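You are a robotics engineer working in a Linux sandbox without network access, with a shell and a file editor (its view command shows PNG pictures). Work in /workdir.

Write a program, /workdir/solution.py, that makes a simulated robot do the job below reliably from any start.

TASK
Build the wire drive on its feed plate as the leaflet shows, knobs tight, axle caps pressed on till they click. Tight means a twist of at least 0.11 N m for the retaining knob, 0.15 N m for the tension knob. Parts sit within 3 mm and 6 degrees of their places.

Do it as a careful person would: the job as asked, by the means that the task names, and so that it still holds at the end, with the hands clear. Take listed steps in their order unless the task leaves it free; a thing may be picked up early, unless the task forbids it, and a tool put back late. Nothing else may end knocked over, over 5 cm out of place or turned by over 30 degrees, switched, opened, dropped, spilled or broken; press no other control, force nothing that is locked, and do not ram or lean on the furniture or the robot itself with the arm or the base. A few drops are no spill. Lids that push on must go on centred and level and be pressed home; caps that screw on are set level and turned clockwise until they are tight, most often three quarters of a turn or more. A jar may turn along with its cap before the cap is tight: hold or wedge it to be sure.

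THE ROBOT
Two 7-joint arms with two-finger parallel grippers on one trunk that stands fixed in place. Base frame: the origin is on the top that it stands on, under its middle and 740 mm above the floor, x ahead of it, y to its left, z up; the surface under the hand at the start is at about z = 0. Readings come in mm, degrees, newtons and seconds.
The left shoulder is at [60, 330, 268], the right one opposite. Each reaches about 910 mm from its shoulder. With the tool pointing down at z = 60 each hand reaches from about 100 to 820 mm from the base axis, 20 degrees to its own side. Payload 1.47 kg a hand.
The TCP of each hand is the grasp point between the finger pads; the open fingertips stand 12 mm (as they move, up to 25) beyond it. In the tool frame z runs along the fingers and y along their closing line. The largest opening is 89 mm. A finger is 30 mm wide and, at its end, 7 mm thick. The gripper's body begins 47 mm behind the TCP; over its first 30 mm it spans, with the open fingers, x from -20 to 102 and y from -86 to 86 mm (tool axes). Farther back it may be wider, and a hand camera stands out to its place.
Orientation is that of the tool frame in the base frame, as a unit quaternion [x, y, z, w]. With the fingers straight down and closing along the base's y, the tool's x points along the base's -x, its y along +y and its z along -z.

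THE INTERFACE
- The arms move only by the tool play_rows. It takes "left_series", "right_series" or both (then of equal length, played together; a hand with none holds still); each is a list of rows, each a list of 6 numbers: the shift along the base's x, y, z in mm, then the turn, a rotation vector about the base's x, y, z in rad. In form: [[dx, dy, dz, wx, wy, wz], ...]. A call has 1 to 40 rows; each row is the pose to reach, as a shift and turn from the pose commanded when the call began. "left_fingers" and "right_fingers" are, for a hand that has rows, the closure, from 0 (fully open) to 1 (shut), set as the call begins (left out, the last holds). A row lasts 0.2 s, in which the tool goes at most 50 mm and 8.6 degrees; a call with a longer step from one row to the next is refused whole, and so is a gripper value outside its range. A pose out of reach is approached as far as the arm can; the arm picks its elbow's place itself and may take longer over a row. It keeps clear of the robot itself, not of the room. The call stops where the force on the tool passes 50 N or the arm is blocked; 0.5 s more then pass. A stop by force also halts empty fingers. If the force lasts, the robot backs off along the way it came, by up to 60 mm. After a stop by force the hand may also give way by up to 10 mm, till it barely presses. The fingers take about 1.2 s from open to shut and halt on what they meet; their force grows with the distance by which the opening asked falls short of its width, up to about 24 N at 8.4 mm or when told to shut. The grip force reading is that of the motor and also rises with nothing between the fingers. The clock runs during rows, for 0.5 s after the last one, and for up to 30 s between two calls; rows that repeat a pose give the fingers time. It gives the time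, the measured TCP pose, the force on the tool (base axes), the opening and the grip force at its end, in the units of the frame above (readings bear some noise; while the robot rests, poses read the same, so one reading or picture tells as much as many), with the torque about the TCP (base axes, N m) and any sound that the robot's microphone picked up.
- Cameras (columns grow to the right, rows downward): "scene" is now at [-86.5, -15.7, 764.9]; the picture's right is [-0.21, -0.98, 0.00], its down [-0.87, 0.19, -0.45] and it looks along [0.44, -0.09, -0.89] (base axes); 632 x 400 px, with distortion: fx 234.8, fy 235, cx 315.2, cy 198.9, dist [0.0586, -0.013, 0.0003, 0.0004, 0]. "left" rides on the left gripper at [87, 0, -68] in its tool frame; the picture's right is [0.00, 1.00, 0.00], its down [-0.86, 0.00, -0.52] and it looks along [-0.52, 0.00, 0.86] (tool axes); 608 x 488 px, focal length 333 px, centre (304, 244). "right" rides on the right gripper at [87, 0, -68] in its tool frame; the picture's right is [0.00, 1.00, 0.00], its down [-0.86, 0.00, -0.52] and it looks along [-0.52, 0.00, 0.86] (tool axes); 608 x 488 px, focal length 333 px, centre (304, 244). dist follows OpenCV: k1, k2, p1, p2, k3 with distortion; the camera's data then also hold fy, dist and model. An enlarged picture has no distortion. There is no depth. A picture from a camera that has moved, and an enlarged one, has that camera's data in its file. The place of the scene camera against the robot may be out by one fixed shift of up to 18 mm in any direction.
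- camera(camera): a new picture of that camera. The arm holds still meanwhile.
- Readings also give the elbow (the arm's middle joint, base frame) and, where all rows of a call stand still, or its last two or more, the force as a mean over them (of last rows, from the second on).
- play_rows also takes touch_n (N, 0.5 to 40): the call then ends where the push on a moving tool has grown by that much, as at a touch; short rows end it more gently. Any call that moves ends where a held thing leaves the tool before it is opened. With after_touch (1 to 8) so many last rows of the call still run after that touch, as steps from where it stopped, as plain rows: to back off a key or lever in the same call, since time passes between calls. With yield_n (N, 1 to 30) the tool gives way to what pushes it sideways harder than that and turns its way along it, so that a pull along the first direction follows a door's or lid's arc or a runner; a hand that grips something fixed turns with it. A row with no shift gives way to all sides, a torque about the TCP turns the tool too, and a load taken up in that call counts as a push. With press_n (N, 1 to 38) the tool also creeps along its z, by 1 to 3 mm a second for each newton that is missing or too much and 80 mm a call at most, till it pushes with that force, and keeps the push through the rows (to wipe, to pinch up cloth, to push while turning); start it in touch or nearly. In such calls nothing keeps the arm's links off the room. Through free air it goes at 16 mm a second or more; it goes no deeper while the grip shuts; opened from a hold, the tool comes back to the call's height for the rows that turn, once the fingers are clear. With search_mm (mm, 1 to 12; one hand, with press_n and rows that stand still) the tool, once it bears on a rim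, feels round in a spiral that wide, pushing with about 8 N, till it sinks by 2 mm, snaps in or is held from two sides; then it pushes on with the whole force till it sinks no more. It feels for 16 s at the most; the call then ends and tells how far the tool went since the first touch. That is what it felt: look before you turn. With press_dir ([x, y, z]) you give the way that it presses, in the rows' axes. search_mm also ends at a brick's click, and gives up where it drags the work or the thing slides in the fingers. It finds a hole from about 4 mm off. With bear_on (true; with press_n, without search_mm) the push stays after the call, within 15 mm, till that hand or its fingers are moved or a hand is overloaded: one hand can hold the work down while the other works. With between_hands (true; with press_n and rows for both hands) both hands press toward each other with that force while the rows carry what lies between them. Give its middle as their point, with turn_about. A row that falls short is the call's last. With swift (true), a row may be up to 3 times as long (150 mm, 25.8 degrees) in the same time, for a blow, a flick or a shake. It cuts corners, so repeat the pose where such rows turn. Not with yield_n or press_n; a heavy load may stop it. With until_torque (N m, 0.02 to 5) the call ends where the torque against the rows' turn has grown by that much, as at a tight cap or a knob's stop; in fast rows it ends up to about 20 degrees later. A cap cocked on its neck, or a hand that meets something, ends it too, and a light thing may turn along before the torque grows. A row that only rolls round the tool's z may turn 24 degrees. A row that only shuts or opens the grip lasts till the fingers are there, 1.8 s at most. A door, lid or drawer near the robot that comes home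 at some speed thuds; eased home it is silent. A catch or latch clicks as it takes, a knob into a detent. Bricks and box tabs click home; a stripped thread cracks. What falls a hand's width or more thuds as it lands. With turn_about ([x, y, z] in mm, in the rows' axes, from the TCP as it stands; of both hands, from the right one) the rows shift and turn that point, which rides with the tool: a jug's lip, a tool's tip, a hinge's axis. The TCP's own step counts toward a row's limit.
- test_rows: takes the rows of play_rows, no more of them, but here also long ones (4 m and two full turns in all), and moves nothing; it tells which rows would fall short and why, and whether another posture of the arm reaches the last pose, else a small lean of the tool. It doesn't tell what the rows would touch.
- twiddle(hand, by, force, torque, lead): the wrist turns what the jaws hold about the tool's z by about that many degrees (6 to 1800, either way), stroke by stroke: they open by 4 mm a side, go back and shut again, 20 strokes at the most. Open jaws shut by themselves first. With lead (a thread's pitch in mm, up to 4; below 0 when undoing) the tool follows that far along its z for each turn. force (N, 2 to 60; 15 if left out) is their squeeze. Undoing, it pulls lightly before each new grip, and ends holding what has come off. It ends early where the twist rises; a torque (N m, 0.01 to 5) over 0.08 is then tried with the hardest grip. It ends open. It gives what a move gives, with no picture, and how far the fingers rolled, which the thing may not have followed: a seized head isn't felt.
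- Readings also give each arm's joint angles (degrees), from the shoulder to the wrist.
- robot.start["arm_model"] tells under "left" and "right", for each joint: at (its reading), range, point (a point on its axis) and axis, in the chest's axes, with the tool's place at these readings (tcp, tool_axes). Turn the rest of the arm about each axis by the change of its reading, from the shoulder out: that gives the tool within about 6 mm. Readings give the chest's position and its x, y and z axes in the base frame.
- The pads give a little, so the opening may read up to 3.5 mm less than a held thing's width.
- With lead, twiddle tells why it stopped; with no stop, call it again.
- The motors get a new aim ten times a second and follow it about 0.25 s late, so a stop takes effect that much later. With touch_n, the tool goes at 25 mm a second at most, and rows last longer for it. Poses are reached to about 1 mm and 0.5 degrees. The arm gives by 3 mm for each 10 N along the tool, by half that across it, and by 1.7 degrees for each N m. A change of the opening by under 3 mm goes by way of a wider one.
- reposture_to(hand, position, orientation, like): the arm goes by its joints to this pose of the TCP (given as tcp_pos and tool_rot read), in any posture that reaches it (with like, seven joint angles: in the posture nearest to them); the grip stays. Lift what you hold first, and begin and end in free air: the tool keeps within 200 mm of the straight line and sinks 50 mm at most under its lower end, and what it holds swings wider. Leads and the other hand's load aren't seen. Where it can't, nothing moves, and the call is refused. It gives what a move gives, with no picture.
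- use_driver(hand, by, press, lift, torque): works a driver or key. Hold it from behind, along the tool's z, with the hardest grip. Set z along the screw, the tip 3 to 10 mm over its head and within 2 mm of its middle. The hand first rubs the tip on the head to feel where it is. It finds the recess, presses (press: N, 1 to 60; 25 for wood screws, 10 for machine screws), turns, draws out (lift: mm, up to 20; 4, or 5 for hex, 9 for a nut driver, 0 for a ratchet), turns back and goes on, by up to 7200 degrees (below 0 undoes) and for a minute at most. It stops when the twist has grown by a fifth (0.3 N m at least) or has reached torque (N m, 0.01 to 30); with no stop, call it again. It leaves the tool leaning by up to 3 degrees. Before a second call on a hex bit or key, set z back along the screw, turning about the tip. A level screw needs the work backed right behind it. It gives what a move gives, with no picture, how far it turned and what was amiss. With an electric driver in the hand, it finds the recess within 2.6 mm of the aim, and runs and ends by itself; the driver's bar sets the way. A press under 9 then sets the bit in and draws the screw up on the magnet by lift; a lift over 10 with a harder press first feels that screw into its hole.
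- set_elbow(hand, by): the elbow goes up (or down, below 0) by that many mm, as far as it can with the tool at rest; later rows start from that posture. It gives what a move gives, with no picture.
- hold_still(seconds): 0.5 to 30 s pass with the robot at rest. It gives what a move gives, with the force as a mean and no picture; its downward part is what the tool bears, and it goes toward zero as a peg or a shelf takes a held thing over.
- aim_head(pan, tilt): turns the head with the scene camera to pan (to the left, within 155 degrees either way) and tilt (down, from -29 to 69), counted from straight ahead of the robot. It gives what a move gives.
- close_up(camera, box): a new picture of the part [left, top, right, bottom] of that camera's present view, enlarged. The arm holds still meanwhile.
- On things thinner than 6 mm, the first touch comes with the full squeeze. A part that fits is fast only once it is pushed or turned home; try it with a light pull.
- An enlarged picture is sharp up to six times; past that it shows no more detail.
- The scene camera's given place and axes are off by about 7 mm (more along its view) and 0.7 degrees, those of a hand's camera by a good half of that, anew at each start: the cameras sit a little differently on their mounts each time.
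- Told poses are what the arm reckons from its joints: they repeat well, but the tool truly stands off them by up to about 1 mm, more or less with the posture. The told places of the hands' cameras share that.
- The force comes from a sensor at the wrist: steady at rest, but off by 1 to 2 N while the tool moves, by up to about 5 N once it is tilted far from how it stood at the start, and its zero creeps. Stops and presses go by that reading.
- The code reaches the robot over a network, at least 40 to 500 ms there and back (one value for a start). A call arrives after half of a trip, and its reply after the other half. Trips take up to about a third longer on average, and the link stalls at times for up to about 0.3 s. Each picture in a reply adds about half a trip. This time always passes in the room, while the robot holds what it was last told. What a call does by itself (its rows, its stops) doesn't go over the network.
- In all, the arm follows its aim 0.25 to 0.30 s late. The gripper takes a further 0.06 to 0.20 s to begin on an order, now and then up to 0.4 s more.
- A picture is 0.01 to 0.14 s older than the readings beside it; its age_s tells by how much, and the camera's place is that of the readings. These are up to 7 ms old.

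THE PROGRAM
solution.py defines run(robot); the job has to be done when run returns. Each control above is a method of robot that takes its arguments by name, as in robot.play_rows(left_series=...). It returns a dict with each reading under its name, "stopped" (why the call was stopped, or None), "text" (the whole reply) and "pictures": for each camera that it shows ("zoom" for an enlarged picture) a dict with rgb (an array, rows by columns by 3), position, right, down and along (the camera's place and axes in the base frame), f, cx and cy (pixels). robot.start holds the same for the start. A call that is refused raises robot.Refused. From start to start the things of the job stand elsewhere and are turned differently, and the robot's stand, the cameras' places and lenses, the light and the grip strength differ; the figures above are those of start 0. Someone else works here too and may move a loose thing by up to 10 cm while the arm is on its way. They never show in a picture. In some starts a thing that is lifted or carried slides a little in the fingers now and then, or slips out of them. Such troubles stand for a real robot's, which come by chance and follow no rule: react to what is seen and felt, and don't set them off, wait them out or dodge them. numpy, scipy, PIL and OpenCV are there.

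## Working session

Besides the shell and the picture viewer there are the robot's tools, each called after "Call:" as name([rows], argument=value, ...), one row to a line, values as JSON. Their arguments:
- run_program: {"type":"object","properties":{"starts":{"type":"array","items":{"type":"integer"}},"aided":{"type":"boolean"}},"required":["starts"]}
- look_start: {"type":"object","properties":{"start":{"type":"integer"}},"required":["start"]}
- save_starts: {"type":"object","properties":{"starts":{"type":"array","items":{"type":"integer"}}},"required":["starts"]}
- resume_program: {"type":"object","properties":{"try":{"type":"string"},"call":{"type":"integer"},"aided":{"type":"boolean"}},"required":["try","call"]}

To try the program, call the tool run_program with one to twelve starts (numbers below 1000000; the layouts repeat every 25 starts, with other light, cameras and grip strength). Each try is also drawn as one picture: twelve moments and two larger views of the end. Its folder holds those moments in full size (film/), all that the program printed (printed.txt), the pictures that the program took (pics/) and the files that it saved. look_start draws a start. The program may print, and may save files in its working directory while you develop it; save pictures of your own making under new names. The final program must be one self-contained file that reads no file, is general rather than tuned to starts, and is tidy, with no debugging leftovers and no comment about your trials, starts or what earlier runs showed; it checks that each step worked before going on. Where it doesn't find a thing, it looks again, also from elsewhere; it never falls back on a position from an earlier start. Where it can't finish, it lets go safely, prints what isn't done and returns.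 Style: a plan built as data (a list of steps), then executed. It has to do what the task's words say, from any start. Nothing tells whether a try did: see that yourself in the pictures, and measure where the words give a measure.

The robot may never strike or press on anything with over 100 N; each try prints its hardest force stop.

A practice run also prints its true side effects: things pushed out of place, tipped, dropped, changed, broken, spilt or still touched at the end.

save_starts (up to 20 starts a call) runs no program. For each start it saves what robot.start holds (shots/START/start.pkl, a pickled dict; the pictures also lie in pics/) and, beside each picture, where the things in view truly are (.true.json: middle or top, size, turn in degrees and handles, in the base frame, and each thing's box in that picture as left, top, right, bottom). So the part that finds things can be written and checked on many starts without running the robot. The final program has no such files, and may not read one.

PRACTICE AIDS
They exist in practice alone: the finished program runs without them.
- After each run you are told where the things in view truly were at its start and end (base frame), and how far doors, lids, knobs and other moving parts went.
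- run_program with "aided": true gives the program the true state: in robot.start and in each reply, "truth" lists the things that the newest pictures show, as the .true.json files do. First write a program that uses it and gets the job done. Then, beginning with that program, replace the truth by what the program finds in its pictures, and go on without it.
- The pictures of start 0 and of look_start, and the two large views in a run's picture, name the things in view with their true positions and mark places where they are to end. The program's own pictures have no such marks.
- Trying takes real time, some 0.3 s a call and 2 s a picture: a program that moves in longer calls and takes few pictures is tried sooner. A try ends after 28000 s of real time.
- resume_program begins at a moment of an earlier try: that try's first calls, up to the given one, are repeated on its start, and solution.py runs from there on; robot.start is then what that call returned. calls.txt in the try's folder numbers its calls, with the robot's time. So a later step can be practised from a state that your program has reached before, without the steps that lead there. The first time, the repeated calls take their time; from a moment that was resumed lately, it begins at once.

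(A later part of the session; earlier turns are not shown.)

```bash
cd /workdir && wc -l src/*.py && cat src/00_head.py src/05_solids.py
```

```text
   95 src/00_head.py
   93 src/05_solids.py
  204 src/10_vision.py
   85 src/20_parts.py
  212 src/30_find.py
  213 src/40_arm.py
   62 src/45_grips.py
   37 src/50_plan.py
  251 src/60_job.py
 1252 total
"""Builds the four-roll wire drive on its feed plate, in the order of the leaflet.

Lengths are in mm and angles in degrees unless said otherwise; poses are 4 x 4 matrices in the base frame.
"""
import functools
import itertools
from dataclasses import dataclass, field

import cv2
import numpy as np
from scipy.optimize import least_squares
from scipy.spatial.transform import Rotation


# ---------------------------------------------------------------- poses

def frame(position=(0, 0, 0), rotation=np.eye(3)):
    pose = np.eye(4)
    pose[:3, :3], pose[:3, 3] = rotation, position
    return pose


def turn(axis, degrees):
    i, j = {"x": (1, 2), "y": (2, 0), "z": (0, 1)}[axis]
    c, s = np.cos(np.radians(degrees)), np.sin(np.radians(degrees))
    pose = np.eye(4)
    pose[i, i], pose[i, j], pose[j, i], pose[j, j] = c, -s, s, c
    return pose


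def flat(x, y, z, yaw=0.0):
    """An upright pose."""
    return frame((x, y, z)) @ turn("z", yaw)


def raised(pose, height):
    return frame((0, 0, height)) @ pose


def at_height(pose, z):
    return raised(pose, z - pose[2, 3])


def twist(values):
    """A shift followed by a turn, given as a rotation vector in degrees."""
    return frame(values[:3], cv2.Rodrigues(np.radians(np.asarray(values[3:6], float)))[0])


def apply(pose, points):
    return np.asarray(points, float) @ pose[:3, :3].T + pose[:3, 3]


def yaw_of(pose):
    return np.degrees(np.arctan2(-pose[0, 1], pose[1, 1]))


def wrap(degrees, period=360.0):
    return (degrees + period / 2) % period - period / 2


# ---------------------------------------------------------------- edges of flat faces
# An edge point is three vectors: its place, the way off its face, and the way along the edge.

def circle(radius, z, x=0.0, y=0.0, hole=False):
    angles = np.linspace(0, 2 * np.pi, int(np.clip(5 * radius, 16, 64)), endpoint=False)
    out = np.column_stack([np.cos(angles), np.sin(angles), 0 * angles])
    return np.stack([radius * out + (x, y, z), -out if hole else out, np.cross((0, 0, 1), out)], axis=1)


def line(a, b, z, pitch=1.5):
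    """An edge from a to b with its face on the left."""
    a, b = np.array([*a, z], float), np.array([*b, z], float)
    length = np.linalg.norm(b - a)
    along = (b - a) / length
    places = a + np.linspace(1.2, length - 1.2, max(int(length / pitch), 3))[:, None] * along
    return np.stack(np.broadcast_arrays(places, np.cross(along, (0, 0, 1)), along), axis=1)


def rectangle(x0, x1, y0, y1, z, pitch=1.5):
    corners = [(x0, y0), (x1, y0), (x1, y1), (x0, y1), (x0, y0)]
    return np.concatenate([line(a, b, z, pitch) for a, b in zip(corners, corners[1:])])


def moved(pose, edges):
    out = edges @ pose[:3, :3].T
    out[:, 0] += pose[:3, 3]
    return out


CAMERA_IN_TOOL = frame((86.6, 0.0, -67.66), np.array([[0, -0.8559, -0.5171], [1, 0, 0], [0, -0.5171, 0.8559]]))
MIN_EDGE_SLOPE = 3.0      # grey levels per pixel
FIELD_BORDER = 64         # pixels of padding round a direction field
EDGE_REDUNDANCY = 6.0     # neighbouring edge points share their errors


# ---------------------------------------------------------------- solids

@dataclass
class Solid:
    """A box whose upright edges may be rounded, as far as a cylinder."""
    pose: np.ndarray
    half: np.ndarray
    radius: float = 0.0

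    def at(self, pose):
        return Solid(pose @ self.pose, self.half, self.radius)

    def distance(self, points):
        local = np.abs((points - self.pose[:3, 3]) @ self.pose[:3, :3]) - self.half
        x, y, z = local[..., 0] + self.radius, local[..., 1] + self.radius, local[..., 2]
        side = np.hypot(np.maximum(x, 0), np.maximum(y, 0)) + np.minimum(np.maximum(x, y), 0) - self.radius
        return np.hypot(np.maximum(side, 0), np.maximum(z, 0)) + np.minimum(np.maximum(side, z), 0)

    def skin(self, pitch):
        """Points on the surface."""
        axes = [np.linspace(-1, 1, int(np.ceil(2 * h / pitch)) + 1) for h in self.half]
        unit = np.stack(np.meshgrid(*axes), -1).reshape(-1, 3)
        unit = unit[np.abs(unit).max(1) == 1]
        if self.radius:
            flat_part = unit[:, :2]
            flat_part *= (np.abs(flat_part).max(1) / np.maximum(np.linalg.norm(flat_part, axis=1), 1e-9))[:, None]
        return apply(self.pose, unit * self.half)


def box(x0, x1, y0, y1, z0, z1):
    low, high = np.array([x0, y0, z0], float), np.array([x1, y1, z1], float)
    return Solid(frame((low + high) / 2), np.abs(high - low) / 2)


def post(radius, z0, z1, x=0.0, y=0.0):
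    return Solid(frame((x, y, (z0 + z1) / 2)), np.array([radius, radius, abs(z1 - z0) / 2]), radius)


def placed(solids, pose):
    return [solid.at(pose) for solid in solids]


def distance(solids, points, limit=40.0):
    """How far each point is from the nearest solid, up to the limit."""
    points = np.asarray(points, float)
    out = np.full(points.shape[:-1], limit)
    low, high = points.reshape(-1, 3).min(0) - limit, points.reshape(-1, 3).max(0) + limit
    for solid in solids:
        extent, middle = np.abs(solid.pose[:3, :3]) @ solid.half, solid.pose[:3, 3]
        if (middle + extent > low).all() and (middle - extent < high).all():
            out = np.minimum(out, solid.distance(points))
    return out


def hidden(solids, points, eye):
    """Which points have a solid between them and the eye."""
    start, towards = np.asarray(points, float), eye - np.asarray(points, float)
    blocked = np.zeros(len(start), bool)
    first = 2.0 / np.linalg.norm(towards, axis=1)
    for solid in solids:
        origin, ray = (start - solid.pose[:3, 3]) @ solid.pose[:3, :3], towards @ solid.pose[:3, :3] + 1e-9
        bounds = np.sort([(-solid.half - origin) / ray, (solid.half - origin) / ray], axis=0)
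        enter, leave = np.maximum(bounds[0].max(1), first), np.minimum(bounds[1].min(1), 0.95)
        if solid.radius:
            nearest = np.clip(-(origin * ray)[:, :2].sum(1) / (ray[:, :2] ** 2).sum(1), enter, leave)
            enter[np.linalg.norm((origin + nearest[:, None] * ray)[:, :2], axis=1) > solid.radius] = np.inf
        blocked |= enter < leave
    return blocked


# ---------------------------------------------------------------- the gripper, in its tool frame

FULL_OPENING = 88.8


def fingertip(opening):
    """How far the fingertips stand beyond the TCP: they swing on links 55 mm long."""
    return np.sqrt(55.0 ** 2 - (opening / 2 - 8.94) ** 2) - 29.7


def fingers(opening, margin=0.0):
    tip, sections = fingertip(opening), []
    for side in (-1, 1):
        for low, high, thick, wide in ((0, 11, 7, 16), (11, 42, 14, 16), (42, 52, 22, 16), (52, 62, 37, 9), (62, 90, 58, 9)):
            outer = min(opening / 2 + thick, 86) + margin
            sections.append(box(-wide - margin, wide + margin, side * (opening / 2 - margin), side * outer,
                                tip - high, tip - low + margin))
    return sections


HAND_BODY = [box(-28, 28, -60, 60, -150, -47), box(20, 103, -26, 26, -110, -47), post(46, -260, -150)]
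```

```bash
cd /workdir && cat src/10_vision.py src/20_parts.py
```

```text
# ---------------------------------------------------------------- pictures

OTHER, WOOD, RED, ORANGE, YELLOW, GREEN, BLUE, LIGHT, DARK = range(9)


@dataclass
class Camera:
    """What has been learnt about a hand camera."""
    mount: np.ndarray = field(default_factory=lambda: np.zeros(6))    # its correction: shift and turn in its own axes
    wood: np.ndarray = field(default_factory=lambda: np.array([0.28, -0.37, 4.75]))    # the bench's log colour in it


def classify(image, camera):
    """Names each pixel's colour, judged against the wood of the bench."""
    red, green, blue = cv2.split(np.log(image + 8))
    tint = np.dstack([red - green, blue - green, green])
    woody = (np.abs(tint - (0.3, -0.39, 4.8)) < (0.15, 0.17, 0.8)).all(2)
    if woody.mean() > 0.08:
        camera.wood = np.median(tint[woody][::7], axis=0)
    a, b, light = cv2.split((tint - camera.wood - (-0.23, 0.31, 0)).astype(np.float32))
    strength, hue = np.hypot(a, b), np.degrees(np.arctan2(b, a))
    tests = {WOOD: np.hypot(a - 0.23, b + 0.31) < 0.14,
             RED: (np.abs(hue) < 22) & (strength > 0.4),
             ORANGE: (hue > -66) & (hue <= -22) & (strength > 0.64),
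             YELLOW: (hue > -112) & (hue <= -66) & ((strength > 0.64) | ((strength > 0.2) & (light > 0.2) & (hue < -74))),
             GREEN: (hue > -175) & (hue <= -112) & (strength > 0.3),
             BLUE: (hue > 100) & (hue < 170) & (strength > 0.28),
             LIGHT: (strength < 0.2) & (light >= -0.05),
             DARK: (strength < 0.2) & (light < -0.05)}
    return np.select(list(tests.values()), list(tests), OTHER).astype(np.uint8)


class View:
    """A picture from a hand camera, with the fingers that stand in it."""

    def __init__(self, picture, camera, opening=FULL_OPENING):
        self.rgb = np.ascontiguousarray(np.asarray(picture["rgb"])[..., :3])
        self.smooth = cv2.GaussianBlur(self.rgb.astype(np.float32), (0, 0), 0.8)
        self.colours = classify(self.smooth, camera)
        self.f = float(picture["f"])
        self.centre = np.array([picture["cx"], picture["cy"]], float) - 0.5
        axes = np.column_stack([picture["right"], picture["down"], picture["along"]])
        self.told = frame(picture["position"], Rotation.from_matrix(axes).as_matrix())
        self.tool = self.told @ np.linalg.inv(CAMERA_IN_TOOL)
        self.fingers = placed(fingers(opening, 1.0), self.tool)
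        self.camera = camera
        self.fields = {}

    def pose(self, mount=None):
        return self.told @ twist(self.camera.mount if mount is None else mount)

    @property
    def eye(self):
        return self.pose()[:3, 3]

    def project(self, points, mount=None):
        pose = self.pose(mount)
        local = (np.asarray(points, float) - pose[:3, 3]) @ pose[:3, :3]
        return self.centre + self.f * local[..., :2] / np.maximum(local[..., 2:], 1.0)

    def on_level(self, pixels, z):
        """Where the rays through these pixels meet the height z."""
        pose = self.pose()
        rays = (np.asarray(pixels, float) - self.centre) / self.f @ pose[:3, :2].T + pose[:3, 2]
        return pose[:3, 3] + rays * ((z - pose[2, 3]) / np.minimum(rays[..., 2:], -1e-3))

    def scale(self, point):
        """Pixels per mm at this point."""
        pose = self.pose()
        return self.f / max((np.asarray(point) - pose[:3, 3]) @ pose[:3, 2], 1.0)

    def inside(self, pixels, margin=0.0):
        size = np.array(self.rgb.shape[1::-1]) - 1
        return ((pixels >= margin) & (pixels <= size - margin)).all(-1)

    def sees(self, points, solids=()):
        return self.inside(self.project(points), 3) & ~hidden(self.fingers + list(solids), points, self.eye)

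    def colour_at(self, points):
        pixels = np.round(self.project(points)).astype(int)
        inside = self.inside(pixels)
        pixels[~inside] = 0
        return np.where(inside, self.colours[pixels[..., 1], pixels[..., 0]], OTHER)

    def silhouette(self, solids):
        mask, pose = np.zeros(self.colours.shape, np.uint8), self.pose()
        for solid in solids:
            points = solid.skin(solid.radius / 2 if solid.radius else 60.0)
            points = points[(points - pose[:3, 3]) @ pose[:3, 2] > 8]
            if len(points) > 2:
                hull = cv2.convexHull(np.round(self.project(points) * 4).astype(np.int32))
                cv2.fillConvexPoly(mask, hull, 1, shift=2)
        return mask > 0

    def directions(self, shrink):
        if shrink not in self.fields:
            small = cv2.resize(self.rgb, None, fx=shrink, fy=shrink, interpolation=cv2.INTER_AREA)
            self.fields[shrink] = np.pad(direction_field(small), FIELD_BORDER)
        return self.fields[shrink]

    def sample(self, pixels, image=None):
        image = self.smooth if image is None else image
        flat = np.asarray(pixels, np.float32).reshape(-1, 2)
        padded = np.pad(flat, ((0, -len(flat) % 256 or 256), (0, 0))).reshape(-1, 256, 2)
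        out = cv2.remap(image, padded, None, cv2.INTER_LINEAR, borderMode=cv2.BORDER_REPLICATE)
        return out.reshape((-1,) + image.shape[2:])[:len(flat)].reshape(np.shape(pixels)[:-1] + image.shape[2:])


def edge_normals(view, edges, mount=None):
    """Pixels of edge points, the unit normals that lead off their face, and pixels per mm along those."""
    pixels, outward, along = view.project([edges[:, 0] + step for step in (0, 0.1 * edges[:, 1], 0.1 * edges[:, 2])], mount)
    outward, along = (outward - pixels) / 0.1, along - pixels
    normals = along[:, ::-1] * [1, -1] / (np.linalg.norm(along, axis=1, keepdims=True) + 1e-9)
    scale = (normals * outward).sum(1)
    return pixels, normals * np.where(scale < 0, -1, 1)[:, None], np.abs(scale)


def match_edges(view, edges, mount, reach):
    """Walks off the face at each edge point and finds the first clear change of colour within `reach` mm."""
    pixels, normals, scale = edge_normals(view, edges, mount)
    span = np.maximum(reach * scale, 2.0)
    count = int(np.ceil(span.max())) + 2
    steps = np.arange(-count, count + 1.0)
    line = pixels[:, None] + steps[:, None] * normals[:, None]
    side = (normals[:, ::-1] * [1, -1])[:, None]
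    colours = sum(view.sample(line + k * side) for k in (-1.2, 0.0, 1.2)) / 3
    slope = np.linalg.norm(colours[:, 2:] - colours[:, :-2], axis=2) / 2
    middle, near = slope[:, 1:-1], np.abs(steps[2:-2]) <= span[:, None]
    floor = np.maximum(MIN_EDGE_SLOPE, 0.22 * (middle * near).max(1, keepdims=True))
    peaks = near & (middle >= slope[:, :-2]) & (middle > slope[:, 2:]) & (middle > floor)
    first, rows = peaks.argmax(1), np.arange(len(edges))
    a, b, c = (slope[rows, first + k] for k in range(3))
    offset = steps[2:-2][first] + np.clip(0.5 * (a - c) / np.minimum(a - 2 * b + c, -1e-6), -0.5, 0.5)
    found = peaks.any(1) & view.inside(pixels, 3)
    return pixels + offset[:, None] * normals, normals, scale, found


def fit_edges(sightings, start, spread, reaches=(2.5, 1.8, 1.2, 0.8)):
    """Adjusts parameters until model edges lie on picture edges.

    Each sighting is (view, model); model(parameters) gives (edges in the base frame, camera correction or None).
    `spread` says how far each parameter may be from `start`.
    Returns the parameters and, for each sighting, which of its edge points were confirmed.
    """
    start, spread = np.asarray(start, float), np.asarray(spread, float)
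    x = start.copy()
    for reach in reaches:
        matches = [match_edges(view, *model(x), reach) for view, model in sightings]
        scale = np.concatenate([m[2] for m in matches])
        found = np.concatenate([m[3] for m in matches])
        noise = np.maximum(0.2 * reach * scale, 0.5)

        def misses(parameters):
            out = []
            for (view, model), (pixels, normals, _, _) in zip(sightings, matches):
                edges, mount = model(parameters)
                out.append(((view.project(edges[:, 0], mount) - pixels) * normals).sum(1))
            return np.concatenate(out)

        miss = misses(x)
        slopes = np.column_stack([(misses(x + 1e-3 * d) - miss) / 1e-3 for d in np.diag(spread)])
        step = np.zeros(len(x))
        for widen in (4, 3, 2, 1.5, 1, 1, 1, 1):
            left = (miss + slopes @ step) / (widen * noise)
            weight = found / (1 + left ** 2) ** 2 / noise ** 2 / EDGE_REDUNDANCY
            step = -np.linalg.solve((slopes.T * weight) @ slopes + np.eye(len(x)),
                                    (slopes.T * weight) @ miss + (x - start) / spread)
        x = x + step * spread
    confirmed = found & (np.abs(misses(x)) < np.maximum(0.45 * scale, 0.9))
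    return x, np.split(confirmed, np.cumsum([len(m[3]) for m in matches])[:-1])


def direction_field(rgb):
    """The direction of the colour change at each pixel, as a complex number of doubled angle and length below 1."""
    image = cv2.GaussianBlur(rgb.astype(np.float32), (0, 0), 0.7)
    dx, dy = (cv2.Sobel(image, cv2.CV_32F, *d, scale=0.125) for d in ((1, 0), (0, 1)))
    xx, yy, xy = (dx * dx).sum(2), (dy * dy).sum(2), (dx * dy).sum(2)
    return ((xx - yy + 2j * xy) / (xx + yy + 60.0)).astype(np.complex64)


def search_edges(view, edges, poses, radius, resolution=1.3):
    """Slides the edges, in each of the poses, over the picture by up to `radius` mm. Gives the best pose and its score."""
    middle = edges[:, 0].mean(0)
    anchor = apply(poses[0], middle)
    shrink = 1 / max(1.0, np.round(2 * view.scale(anchor) / resolution) / 2)
    field = view.directions(shrink)
    reach = min(int(np.ceil(radius * view.scale(anchor) * shrink)), FIELD_BORDER)
    side = 2 * reach + 1
    best = (-1.0, poses[0])
    for pose in poses:
        pixels, normals, _ = edge_normals(view, moved(pose, edges))
        corners = np.round((pixels + 0.5) * shrink - 0.5).astype(int) - reach + FIELD_BORDER
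        usable = view.inside(pixels) & (corners >= 0).all(1) & (corners + side <= field.shape[::-1]).all(1)
        if not usable.any():
            continue
        windows = np.lib.stride_tricks.sliding_window_view(field, (side, side))[corners[usable, 1], corners[usable, 0]]
        wanted = ((normals[usable, 0] - 1j * normals[usable, 1]) ** 2).astype(np.complex64)
        scores = (wanted @ windows.reshape(len(wanted), -1)).real / max(usable.sum(), 0.6 * len(edges))
        if scores.max() > best[0]:
            row, column = divmod(scores.argmax(), side)
            here = apply(pose, middle)
            there = view.on_level(view.project(here) + (np.array([column, row]) - reach) / shrink, here[2])
            best = (float(scores.max()), frame(there - here) @ pose)
    return best[1], best[0]


# ---------------------------------------------------------------- the kit
# A part's own frame lies in its underside, on the axis by which it is fitted, with z up.

@dataclass(eq=False)
class Kind:
    name: str
    count: int
    colour: int
    period: float          # the turn after which it looks the same; 0 for round parts
    edges: np.ndarray      # the borders of its top faces
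    patch: np.ndarray      # points on its top face that show its colour
    solids: list

    @property
    def height(self):
        return max(solid.pose[2, 3] + solid.half[2] for solid in self.solids)


def ring(radius, z):
    return circle(radius, z)[::2, 0]


def grid(x0, x1, y0, y1, z):
    return np.array([(x, y, z) for x in np.linspace(x0, x1, 5) for y in np.linspace(y0, y1, 3)])


def guide(name, colour, period, noses):
    return Kind(name, 1, colour, period, rectangle(-7.1, 7.1, -5.1, 5.1, 36, 0.8), grid(-4, 4, -2, 2, 36),
                [box(-8, 8, -6, 6, 0, 36), box(*noses, -3, 3, 15, 21)])


LEVER = Kind("pressure lever", 2, RED, 360,
             np.concatenate([rectangle(-35.8, 41.2, -8.1, 8.1, 10), circle(4.3, 10, hole=True),
                             circle(3.5, 10, -26, hole=True), circle(3.7, 34, 31.1)]),
             grid(-18, -8, -4, 4, 10), [box(-37.8, 43.2, -10, 10, 0, 10), post(5, 10, 34, 31.1)])
INLET = guide("inlet guide", ORANGE, 360, (0, 24))
CENTRE = guide("centre guide", LIGHT, 180, (-13, 13))
OUTLET = guide("outlet guide", YELLOW, 360, (0, 24))
GEAR = Kind("carrier gear", 2, DARK, 0, np.concatenate([circle(18, 10), circle(5.8, 10, hole=True)]),
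            ring(12, 10), [post(19.5, 0, 10)])
PINION = Kind("motor pinion", 1, LIGHT, 0, np.concatenate([circle(8.95, 25), circle(4.35, 25, hole=True)]),
              ring(6.7, 25), [post(16.5, 0, 10), post(9, 10, 25)])
DRIVE_ROLLER = Kind("drive roller", 2, YELLOW, 0, np.concatenate([circle(19.4, 16), circle(5.8, 16, hole=True)]),
                    ring(13, 16), [post(20, 0, 16)])
PRESSURE_ROLLER = Kind("pressure roller", 2, LIGHT, 0,
                       np.concatenate([circle(19.4, 16), circle(13.9, 16, hole=True), circle(8, 16)]),
                       ring(16.7, 16), [post(20, 0, 16)])
CAP = Kind("axle cap", 2, GREEN, 0, circle(8, 14), ring(4, 14), [post(9, 0, 14)])
RETAINING_KNOB = Kind("retaining knob", 2, DARK, 0, circle(12.7, 16), ring(7, 16), [post(13.5, 0, 16)])
TENSION_KNOB = Kind("tension knob", 2, BLUE, 0, circle(10.1, 40), ring(5, 40), [post(8, 0, 22), post(12, 22, 40)])
GUARD = Kind("gear guard", 1, YELLOW, 360,
             np.concatenate([rectangle(-40, 40, -8, 8, 30), circle(4.3, 30, -30, hole=True),
                             circle(4.3, 30, 30, hole=True), line((12, 11), (12, 37.8), 29.5),
                             line((12, 37.8), (-12, 37.8), 29.5), line((-12, 37.8), (-12, 11), 29.5)]),
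             grid(-18, 18, -4, 4, 30), [box(-42, 42, -10, 10, 0, 30), box(-12, 12, 10, 38, 27, 29.5)])
KINDS = [LEVER, INLET, CENTRE, OUTLET, GEAR, PINION, DRIVE_ROLLER, PRESSURE_ROLLER, CAP, RETAINING_KNOB,
         TENSION_KNOB, GUARD]

# The plate's frame lies in the middle of its top: x runs to TO TORCH, y to the motor.
PLATE_HEIGHT = 50.0
SHAFT, MOTOR_SHAFT, PIVOT, STUD, GUARD_PIN = (32, -1.6), (0, -20), (63.1, 39.8), (89.1, 39.8), (30, -51)
AXLE, WIRE_LINE, OUTER_SOCKET = (32, 39.8), 19.3, 75.0
PINS = [(side * x, y, height, radius, top)
        for (x, y), height, radius, top in ((SHAFT, 36.2, 3, 1.95), (PIVOT, 15.7, 4, 2.75), (STUD, 21.8, 3, 1.9),
                                            (GUARD_PIN, 17.7, 4, 2.75))
        for side in (-1, 1)] + [(*MOTOR_SHAFT, 19.6, 4, 2.75)]
PLATE_RIM = rectangle(-109.9, 109.9, -62.9, 62.9, 0, 3)
PLATE_OUTLINE = np.concatenate([PLATE_RIM] + [circle(5, 0.4, x, -53, hole=True) for x in (-100, 100)])
PLATE_EDGES = np.concatenate([PLATE_OUTLINE] + [circle(top, height, x, y) for x, y, height, _, top in PINS])
PLATE_SOLIDS = ([box(-112, 112, -65, 65, -PLATE_HEIGHT, 0), box(-21, 21, 65, 143, -PLATE_HEIGHT, -7)]
                + [post(radius, 0, height, x, y) for x, y, height, radius, _ in PINS]
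                + [post(5, 0, 25.5, side * SHAFT[0], SHAFT[1]) for side in (-1, 1)]
                + [box(x - 11, x + 11, WIRE_LINE - 9, WIRE_LINE + 9, 0, 10) for x in (-OUTER_SOCKET, 0, OUTER_SOCKET)])


# The leaflet's frame lies in the middle of its foot, with y leading away behind it.
LEAFLET_HALF_WIDTH = 213.0
LEAFLET_SOLIDS = [box(-LEAFLET_HALF_WIDTH, LEAFLET_HALF_WIDTH, 0, 305, -8, 0).at(turn("x", 60)),
                  box(-LEAFLET_HALF_WIDTH, LEAFLET_HALF_WIDTH, 40, 170, 0, 70)]
SHOULDERS = {"left": np.array([60.0, 330.0]), "right": np.array([60.0, -330.0])}
ROBOT_SOLIDS = ([post(radius, 0, top, *place) for place in SHOULDERS.values() for radius, top in ((64, 12), (50, 330))]
                + [post(51, 0, 60), box(-90, 35, -28, 28, 0, 330)])
KEEP_OUT = [post(65, 0, 345, *place) for place in SHOULDERS.values()] + ROBOT_SOLIDS[-2:]
```

```bash
cd /workdir && cat src/30_find.py src/45_grips.py src/50_plan.py
```

```text
# ---------------------------------------------------------------- finding things

@dataclass(eq=False)
class Part:
    kind: Kind
    pose: np.ndarray
    score: float = 0.0

    @property
    def solids(self):
        return placed(self.kind.solids, self.pose)

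    @property
    def place(self):
        return self.pose[:3, 3]


def blobs(view, mask, z, smallest, largest):
    """The middle, at height z, and the radius of each patch of the mask whose area in mm2 is in this range."""
    count, _, stats, middles = cv2.connectedComponentsWithStats(mask.astype(np.uint8))
    for index in range(1, count):
        middle = view.on_level(middles[index], z)
        scale = view.scale(middle)
        if smallest < stats[index, cv2.CC_STAT_AREA] / scale ** 2 < largest and scale > 0.45:
            yield middle, max(stats[index, 2:4]) / scale / 2


def find_plate(views):
    """The plate's pose from its outline and its two screws, or None."""
    best = (None, 0.5)
    for view in views:
        grey = np.isin(view.colours, (LIGHT, DARK)) & ~view.silhouette(view.fingers + ROBOT_SOLIDS)
        grey = cv2.morphologyEx(grey.astype(np.uint8), cv2.MORPH_OPEN, np.ones((9, 9)))
        for middle, _ in blobs(view, grey, PLATE_HEIGHT, 9000, 45000):
            pose, _ = search_edges(view, PLATE_OUTLINE, [flat(*middle, yaw) for yaw in range(-180, 0, 3)], 45, 0.5)
            for flip in (0, 180):
                start = pose @ turn("z", flip)
                for span, radius in ((4, 12), (1, 4)):
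                    turns = [start @ turn("z", a) for a in np.linspace(-span, span, 7)]
                    start, score = search_edges(view, PLATE_EDGES, turns, radius)
                screws = apply(start, [(-100, -53, 2), (100, -53, 2)])
                score += 0.1 * (view.colour_at(screws) == DARK)[view.sees(screws)].sum()
                if score > best[1]:
                    best = (start, score)
    return best[0]


class Bench:
    """A map of where bare wood has been seen."""
    CELL, ORIGIN, SHAPE = 4.0, np.array([-100.0, -1000.0]), (250, 500)

    def __init__(self):
        self.cells = np.stack(np.meshgrid(*map(np.arange, self.SHAPE), indexing="ij"), -1) * self.CELL + self.ORIGIN
        self.wood = np.zeros(self.SHAPE, bool)

    def add(self, view):
        bare = cv2.erode((view.colours == WOOD).astype(np.uint8), np.ones((3, 3))).astype(np.float32)
        pixels = view.project(np.dstack([self.cells, np.zeros(self.SHAPE)]))
        self.wood |= view.inside(pixels) & (view.sample(pixels, bare) > 0.5)

    def bare(self, points):
        index = np.clip(np.round((points[..., :2] - self.ORIGIN) / self.CELL).astype(int), 0, np.array(self.SHAPE) - 1)
        return self.wood[index[..., 0], index[..., 1]]

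    def find_leaflet(self, plate):
        """The leaflet's foot: a straight border of the wood, somewhere behind the plate."""
        along = np.linspace(-1, 1, 22) * (LEAFLET_HALF_WIDTH - 8)
        covered = [(x, y, 0) for x in along for y in (5, 15)]
        free = ([(x, y, 0) for x in along for y in (-5, -15)]
                + [(side * (LEAFLET_HALF_WIDTH + x), 6, 0) for side in (-1, 1) for x in (8, 16, 24, 32)])
        places = apply(plate, [(x, y, 0) for x in range(-200, 201, 5) for y in range(150, 451, 3)])[:, :2]
        best = (-np.inf, None)
        for yaw in yaw_of(plate) + np.arange(-30, 30.1, 1.0):
            front, back = (self.bare(places[:, None] + apply(turn("z", yaw), p)[:, :2]).sum(1) for p in (free, covered))
            index = (front - back).argmax()
            best = max(best, (front[index] - back[index], flat(*places[index], 0, yaw)), key=lambda pair: pair[0])
        return best[1] if best[0] > 0.4 * len(free) else None


def turnings(kind, pose, step=5.0):
    """The part's poses at all distinct turns about the middle of its top."""
    middle = frame(kind.edges[:, 0].mean(0) * (1, 1, 0))
    period = 180 if kind in (INLET, OUTLET) else kind.period
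    return [pose @ middle @ turn("z", yaw) @ np.linalg.inv(middle) for yaw in np.arange(0, max(period, 1), step)]


def colour_share(view, kind, pose, solids=()):
    """How much of the part's visible top has the colour that it should have; glare makes any colour paler."""
    points = apply(pose, kind.patch)
    colours = view.colour_at(points)[view.sees(points, solids)]
    pale = {YELLOW: 0.6, DARK: 0.5}.get(kind.colour, 0.0) * (colours == LIGHT)
    shaded = (0.9 if kind is PRESSURE_ROLLER else 0.0) * (colours == DARK)
    return float(np.mean((colours == kind.colour) + pale + shaded)) if len(colours) else 0.0


def nose_evidence(view, part, solids=()):
    """Above 0 where a guide's nose shows on the side on which its pose has it, below 0 for the other side."""
    total = 0.0
    for side in (1, -1):
        points = apply(part.pose, [(side * x, 0, 19) for x in range(11, 23)])
        seen = view.sees(points, list(solids) + [box(-10, 10, -8, 8, 0, 38).at(part.pose)])
        total += side * (np.isin(view.colour_at(points), (ORANGE, YELLOW))[seen] - 0.4).sum()
    return total


def rate(view, part, solids, radius, turns=(0,)):
    """The part's best pose nearby in this view with its score, or None where too little of it is in view."""
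    kind = part.kind
    seen = view.sees(apply(part.pose, kind.edges[:, 0]), solids)
    if seen.mean() < 0.45 or view.scale(part.place) < 0.55:
        return None
    pose, score = search_edges(view, kind.edges[seen], [part.pose @ turn("z", a) for a in turns], radius)
    return Part(kind, pose, score * colour_share(view, kind, pose, solids))


def candidates(view, kinds, solids, level=0.0):
    """Upright parts that patches of colour in this view might be."""
    free = ~view.silhouette(view.fingers + solids)
    for kind in kinds:
        top = kind.edges[:, 0].mean(0)
        size = np.ptp(kind.edges[:, 0, :2], axis=0)
        mask = np.isin(view.colours, (LIGHT, DARK) if kind is PRESSURE_ROLLER else kind.colour) & free
        for middle, radius in blobs(view, mask, level + top[2], 0.2 * size.prod(), 6 * size.prod() + 900):
            start = frame(middle - top)
            pose, score = search_edges(view, kind.edges, turnings(kind, start), max(8.0, radius - size.min() / 4))
            part = Part(kind, pose, score * colour_share(view, kind, pose, solids))
            if part.score > 0.35:
                yield part


def overlap(a, b):
    return np.linalg.norm(a.place - b.place) < 100 and any(
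        distance(p.solids, np.concatenate([solid.skin(4.0) for solid in q.solids])).min() < -1.5 for p, q in ((a, b), (b, a)))


def find_parts(views, solids, region):
    """The upright loose parts that these views agree on, the surest first."""
    guesses = []
    found = [part for view in views for part in candidates(view, KINDS, solids) if region(part.place)]
    for part in sorted(found, key=lambda part: -part.score):
        if not any(other.kind is part.kind and np.linalg.norm(other.place - part.place) < 6 for other in guesses):
            guesses.append(part)
    for part in guesses:
        ratings = [rating for view in views if (rating := rate(view, part, solids, 4.0))]
        scores = sorted((rating.score for rating in ratings), reverse=True)[:max(2, len(ratings) * 2 // 3)]
        part.score = (1 + 0.1 * np.log(len(part.kind.edges) / 40)) * sum(scores) / (len(scores) + 0.15)
        if part.kind in (INLET, OUTLET) and sum(nose_evidence(view, part, solids) for view in views) < 0:
            part.pose = part.pose @ turn("z", 180)
    parts = []
    for part in sorted(guesses, key=lambda part: -part.score):
        if part.score > 0.45 and not any(overlap(part, other) for other in parts):
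            view = max(views, key=lambda view: view.scale(part.place) * view.sees(apply(part.pose, part.kind.edges[:, 0]), solids).mean() ** 2)
            pose, share = measure(view, part.kind.edges, part.pose, lying_flat(part.kind, 2), solids, 3, (-4, -2, 0, 2, 4))
            parts.append(Part(part.kind, pose if share > 0.5 else part.pose, part.score))
    return parts


# ---------------------------------------------------------------- measuring things

def lying_flat(kind, doubt):
    """The doubt in the pose of a part that stands on a level surface."""
    return doubt, doubt, 0, 0, 0, 3.0 if kind.period else 0


def measure(view, edges, pose, spread, solids=(), radius=0.0, turns=(0,), reaches=(1.8, 1.2, 0.8, 0.6)):
    """Fits the pose of a thing that is roughly known. Gives it with the share of its visible edges that agree.

    `spread` is the doubt in its three shifts and three turns, along the axes of the base.
    """
    edges = edges[view.sees(apply(pose, edges[:, 0]), solids)]
    if len(edges) < 8:
        return pose, 0.0
    if radius:
        pose, _ = search_edges(view, edges, [pose @ turn("z", a) for a in turns], radius, 2.5)
    middle = frame(apply(pose, edges[:, 0].mean(0)))

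    def adjusted(values):
        return middle @ twist(values) @ np.linalg.inv(middle) @ pose

    values, (confirmed,) = fit_edges([(view, lambda x: (moved(adjusted(x), edges), None))], np.zeros(6),
                                     np.maximum(spread, 1e-3), reaches)
    return adjusted(values), float(confirmed.mean())


def calibrate(views, plate):
    """The camera's mount and the plate's pose, from views of the bare plate from several sides. Or None."""
    marks, sightings = np.array([(x, y, z) for x in (-100, 100) for y in (-60, 60) for z in (0, 20)]), []
    for view in views:
        solids = placed(PLATE_SOLIDS, plate)
        edges = PLATE_EDGES[view.sees(apply(plate, PLATE_EDGES[:, 0]), solids)]
        pose, _ = max((search_edges(view, edges, [raised(plate, z) @ turn("z", a) for a in np.arange(-2, 2.1)], 20, 1.0)
                       for z in range(-12, 13, 4)), key=lambda pair: pair[1])
        for model, reaches in ((PLATE_RIM, (7, 6, 5, 4, 3)), (PLATE_EDGES, (2.5, 1.8, 1.2))):
            pose, share = measure(view, model, pose, (4, 4, 4, 0.7, 0.7, 1), placed(PLATE_SOLIDS, pose), reaches=reaches)
        if share > 0.55:
            edges = PLATE_EDGES[view.sees(apply(pose, PLATE_EDGES[:, 0]), placed(PLATE_SOLIDS, pose))]
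            sightings.append((view, edges, view.project(apply(pose, marks))))
    if len(sightings) < 3:
        return None

    def plate_of(x):
        return plate @ flat(x[6], x[7], 0, x[8])

    spread = np.array([5, 5, 7, 0.6, 0.6, 0.6, 10, 10, 2])
    rough = least_squares(lambda x: np.concatenate(
        [(view.project(apply(plate_of(x), marks), x[:6]) - pixels).ravel() for view, _, pixels in sightings] + [x / spread]),
        np.zeros(9), loss="soft_l1").x
    x, confirmed = fit_edges([(view, lambda x, edges=edges: (moved(plate_of(x), edges), x[:6]))
                              for view, edges, _ in sightings], rough, spread, (3, 2.5, 1.8, 1.2, 1.0))
    return (x[:6], plate_of(x)) if np.concatenate(confirmed).mean() > 0.55 else None


# ---------------------------------------------------------------- ways to hold a part

@dataclass(eq=False)
class Grip:
    """The tool's pose in a part's frame, the part's width between the fingers, and how poor a hold that is."""
    tool: np.ndarray
    width: float
    cost: float


def grips(width, place, depth, yaws=(0,), slides=(0, -5, 5, -9, 9), leans=(0, -14, 14, -26, 26), cost=0.0):
    """Holds with the fingertips at `place`, `depth` below the top of the faces that they squeeze."""
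    found = []
    for yaw, slide, lean in itertools.product(yaws, slides, leans):
        lift = (16 - slide * np.sign(lean)) * np.sin(np.radians(abs(lean)))
        if lift < depth - 4:
            tool = (raised(flat(*place, yaw), lift) @ turn("y", lean) @ DOWN
                    @ frame((-slide, 0, -fingertip(width))))
            found.append(Grip(tool, width, cost + (slide / 9) ** 2 + abs(lean) / 12 + lift / depth))
    return found


GUIDE_GRIPS = grips(12, (0, 0, 17), 19, (0, 180)) + grips(16, (0, 0, 24), 12, (90, 270), cost=1)
GRIPS = {LEVER: (grips(20, (19, 0, 2), 8, (0, 180), slides=(0, -5, 5))
                 + [grip for x in (3, -12, -26, 32) for grip in grips(20, (x, 0, 2), 8, (0, 180), slides=(0,), cost=1)]
                 + grips(10, (31.1, 0, 14), 20, range(0, 360, 30), slides=(0, -8, 8), leans=(0, -20, 20), cost=3)),
         INLET: GUIDE_GRIPS,
         CENTRE: GUIDE_GRIPS,
         OUTLET: GUIDE_GRIPS,
         GEAR: grips(39, (0, 0, 2), 8),
         PINION: grips(18, (0, 0, 13), 12),
         DRIVE_ROLLER: grips(40, (0, 0, 3), 13),
         PRESSURE_ROLLER: grips(40, (0, 0, 3), 13),
         CAP: grips(18, (0, 0, 3), 11),
         RETAINING_KNOB: grips(27, (0, 0, 4), 12),
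         TENSION_KNOB: grips(24, (0, 0, 27), 13),
         GUARD: ([grip for x in (-31, 31) for grip in grips(20, (x, 0, 12), 18, (0, 180), slides=(0,))]
                 + [grip for x in (-38, 38) for grip in grips(20, (x, 0, 12), 18, (0, 180), slides=(0,), cost=1.5)])}
PICK_GAP, RELEASE_GAP = 4.0, 1.7       # between each finger and the part


def crowding(poses, opening, solids, least):
    """For each pose of the hand, a cost for coming near the solids; infinite where a gap is under `least`."""
    points, cost = spread_over(poses, hand_skin(opening)), np.zeros(len(poses))
    for solid in solids:
        extent = np.abs(solid.pose[:3, :3]) @ solid.half + 12
        near = (np.abs(points - solid.pose[:3, 3]) < extent).all(-1)
        if near.any():
            gaps = np.full(near.shape, np.inf)
            gaps[near] = solid.distance(points[near])
            gaps = gaps.min(1)
            cost += np.where(gaps < least, np.inf, 3 * np.exp(-(np.maximum(gaps, least) - least) / 2))
    return cost


def holds(kind, pose, grip, gap, solids, least):
    """The tool poses that give this grip on a part in this pose, each with its cost."""
    poses = [pose @ turn("z", yaw) @ grip.tool for yaw in np.arange(0, 360, kind.period or 10)]
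    costs = crowding(poses, grip.width + 2 * gap, solids, least)
    return [(cost, tool) for cost, tool in zip(costs, poses) if np.isfinite(cost)]


# ---------------------------------------------------------------- the plan

@dataclass(eq=False)
class Step:
    """One part to fit. Heights are above the plate."""
    picture: int           # its number in the leaflet
    kind: Kind
    seat: np.ndarray       # in the plate's frame
    entry: float           # where the part's underside first meets its pin or socket
    on_axle: bool = False  # the seat moves with the play of a lever
    click: bool = False
    torque: float = 0.0    # N m

    @property
    def name(self):
        side = {-1: " on the wire-in side", 0: "", 1: " on the torch side"}[int(np.sign(self.seat[0, 3]))]
        return f"step {self.picture}: {self.kind.name}{side}"


def pair(picture, kind, place, z, entry, **finish):
    return [Step(picture, kind, flat(side * place[0], place[1], z, 90 + 90 * side), entry, **finish) for side in (-1, 1)]


PLAN = [*pair(2, LEVER, PIVOT, 0, 21.8),
        Step(3, INLET, flat(-OUTER_SOCKET, WIRE_LINE, 0, 0), 10),
        Step(3, CENTRE, flat(0, WIRE_LINE, 0, 0), 10),
        Step(3, OUTLET, flat(OUTER_SOCKET, WIRE_LINE, 0, 180), 10),
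        *pair(4, GEAR, SHAFT, 0, 36.2),
        Step(4, PINION, flat(*MOTOR_SHAFT, 0), 19.6),
        *pair(5, DRIVE_ROLLER, SHAFT, 10, 36.2),
        *pair(6, PRESSURE_ROLLER, AXLE, 10, 34, on_axle=True),
        *pair(7, CAP, AXLE, 26, 34, on_axle=True, click=True),
        *pair(8, RETAINING_KNOB, SHAFT, 26, 36.2, torque=0.11),
        *pair(9, TENSION_KNOB, STUD, 10, 21.8, torque=0.15),
        Step(10, GUARD, flat(0, GUARD_PIN[1], 0), 17.7)]
```

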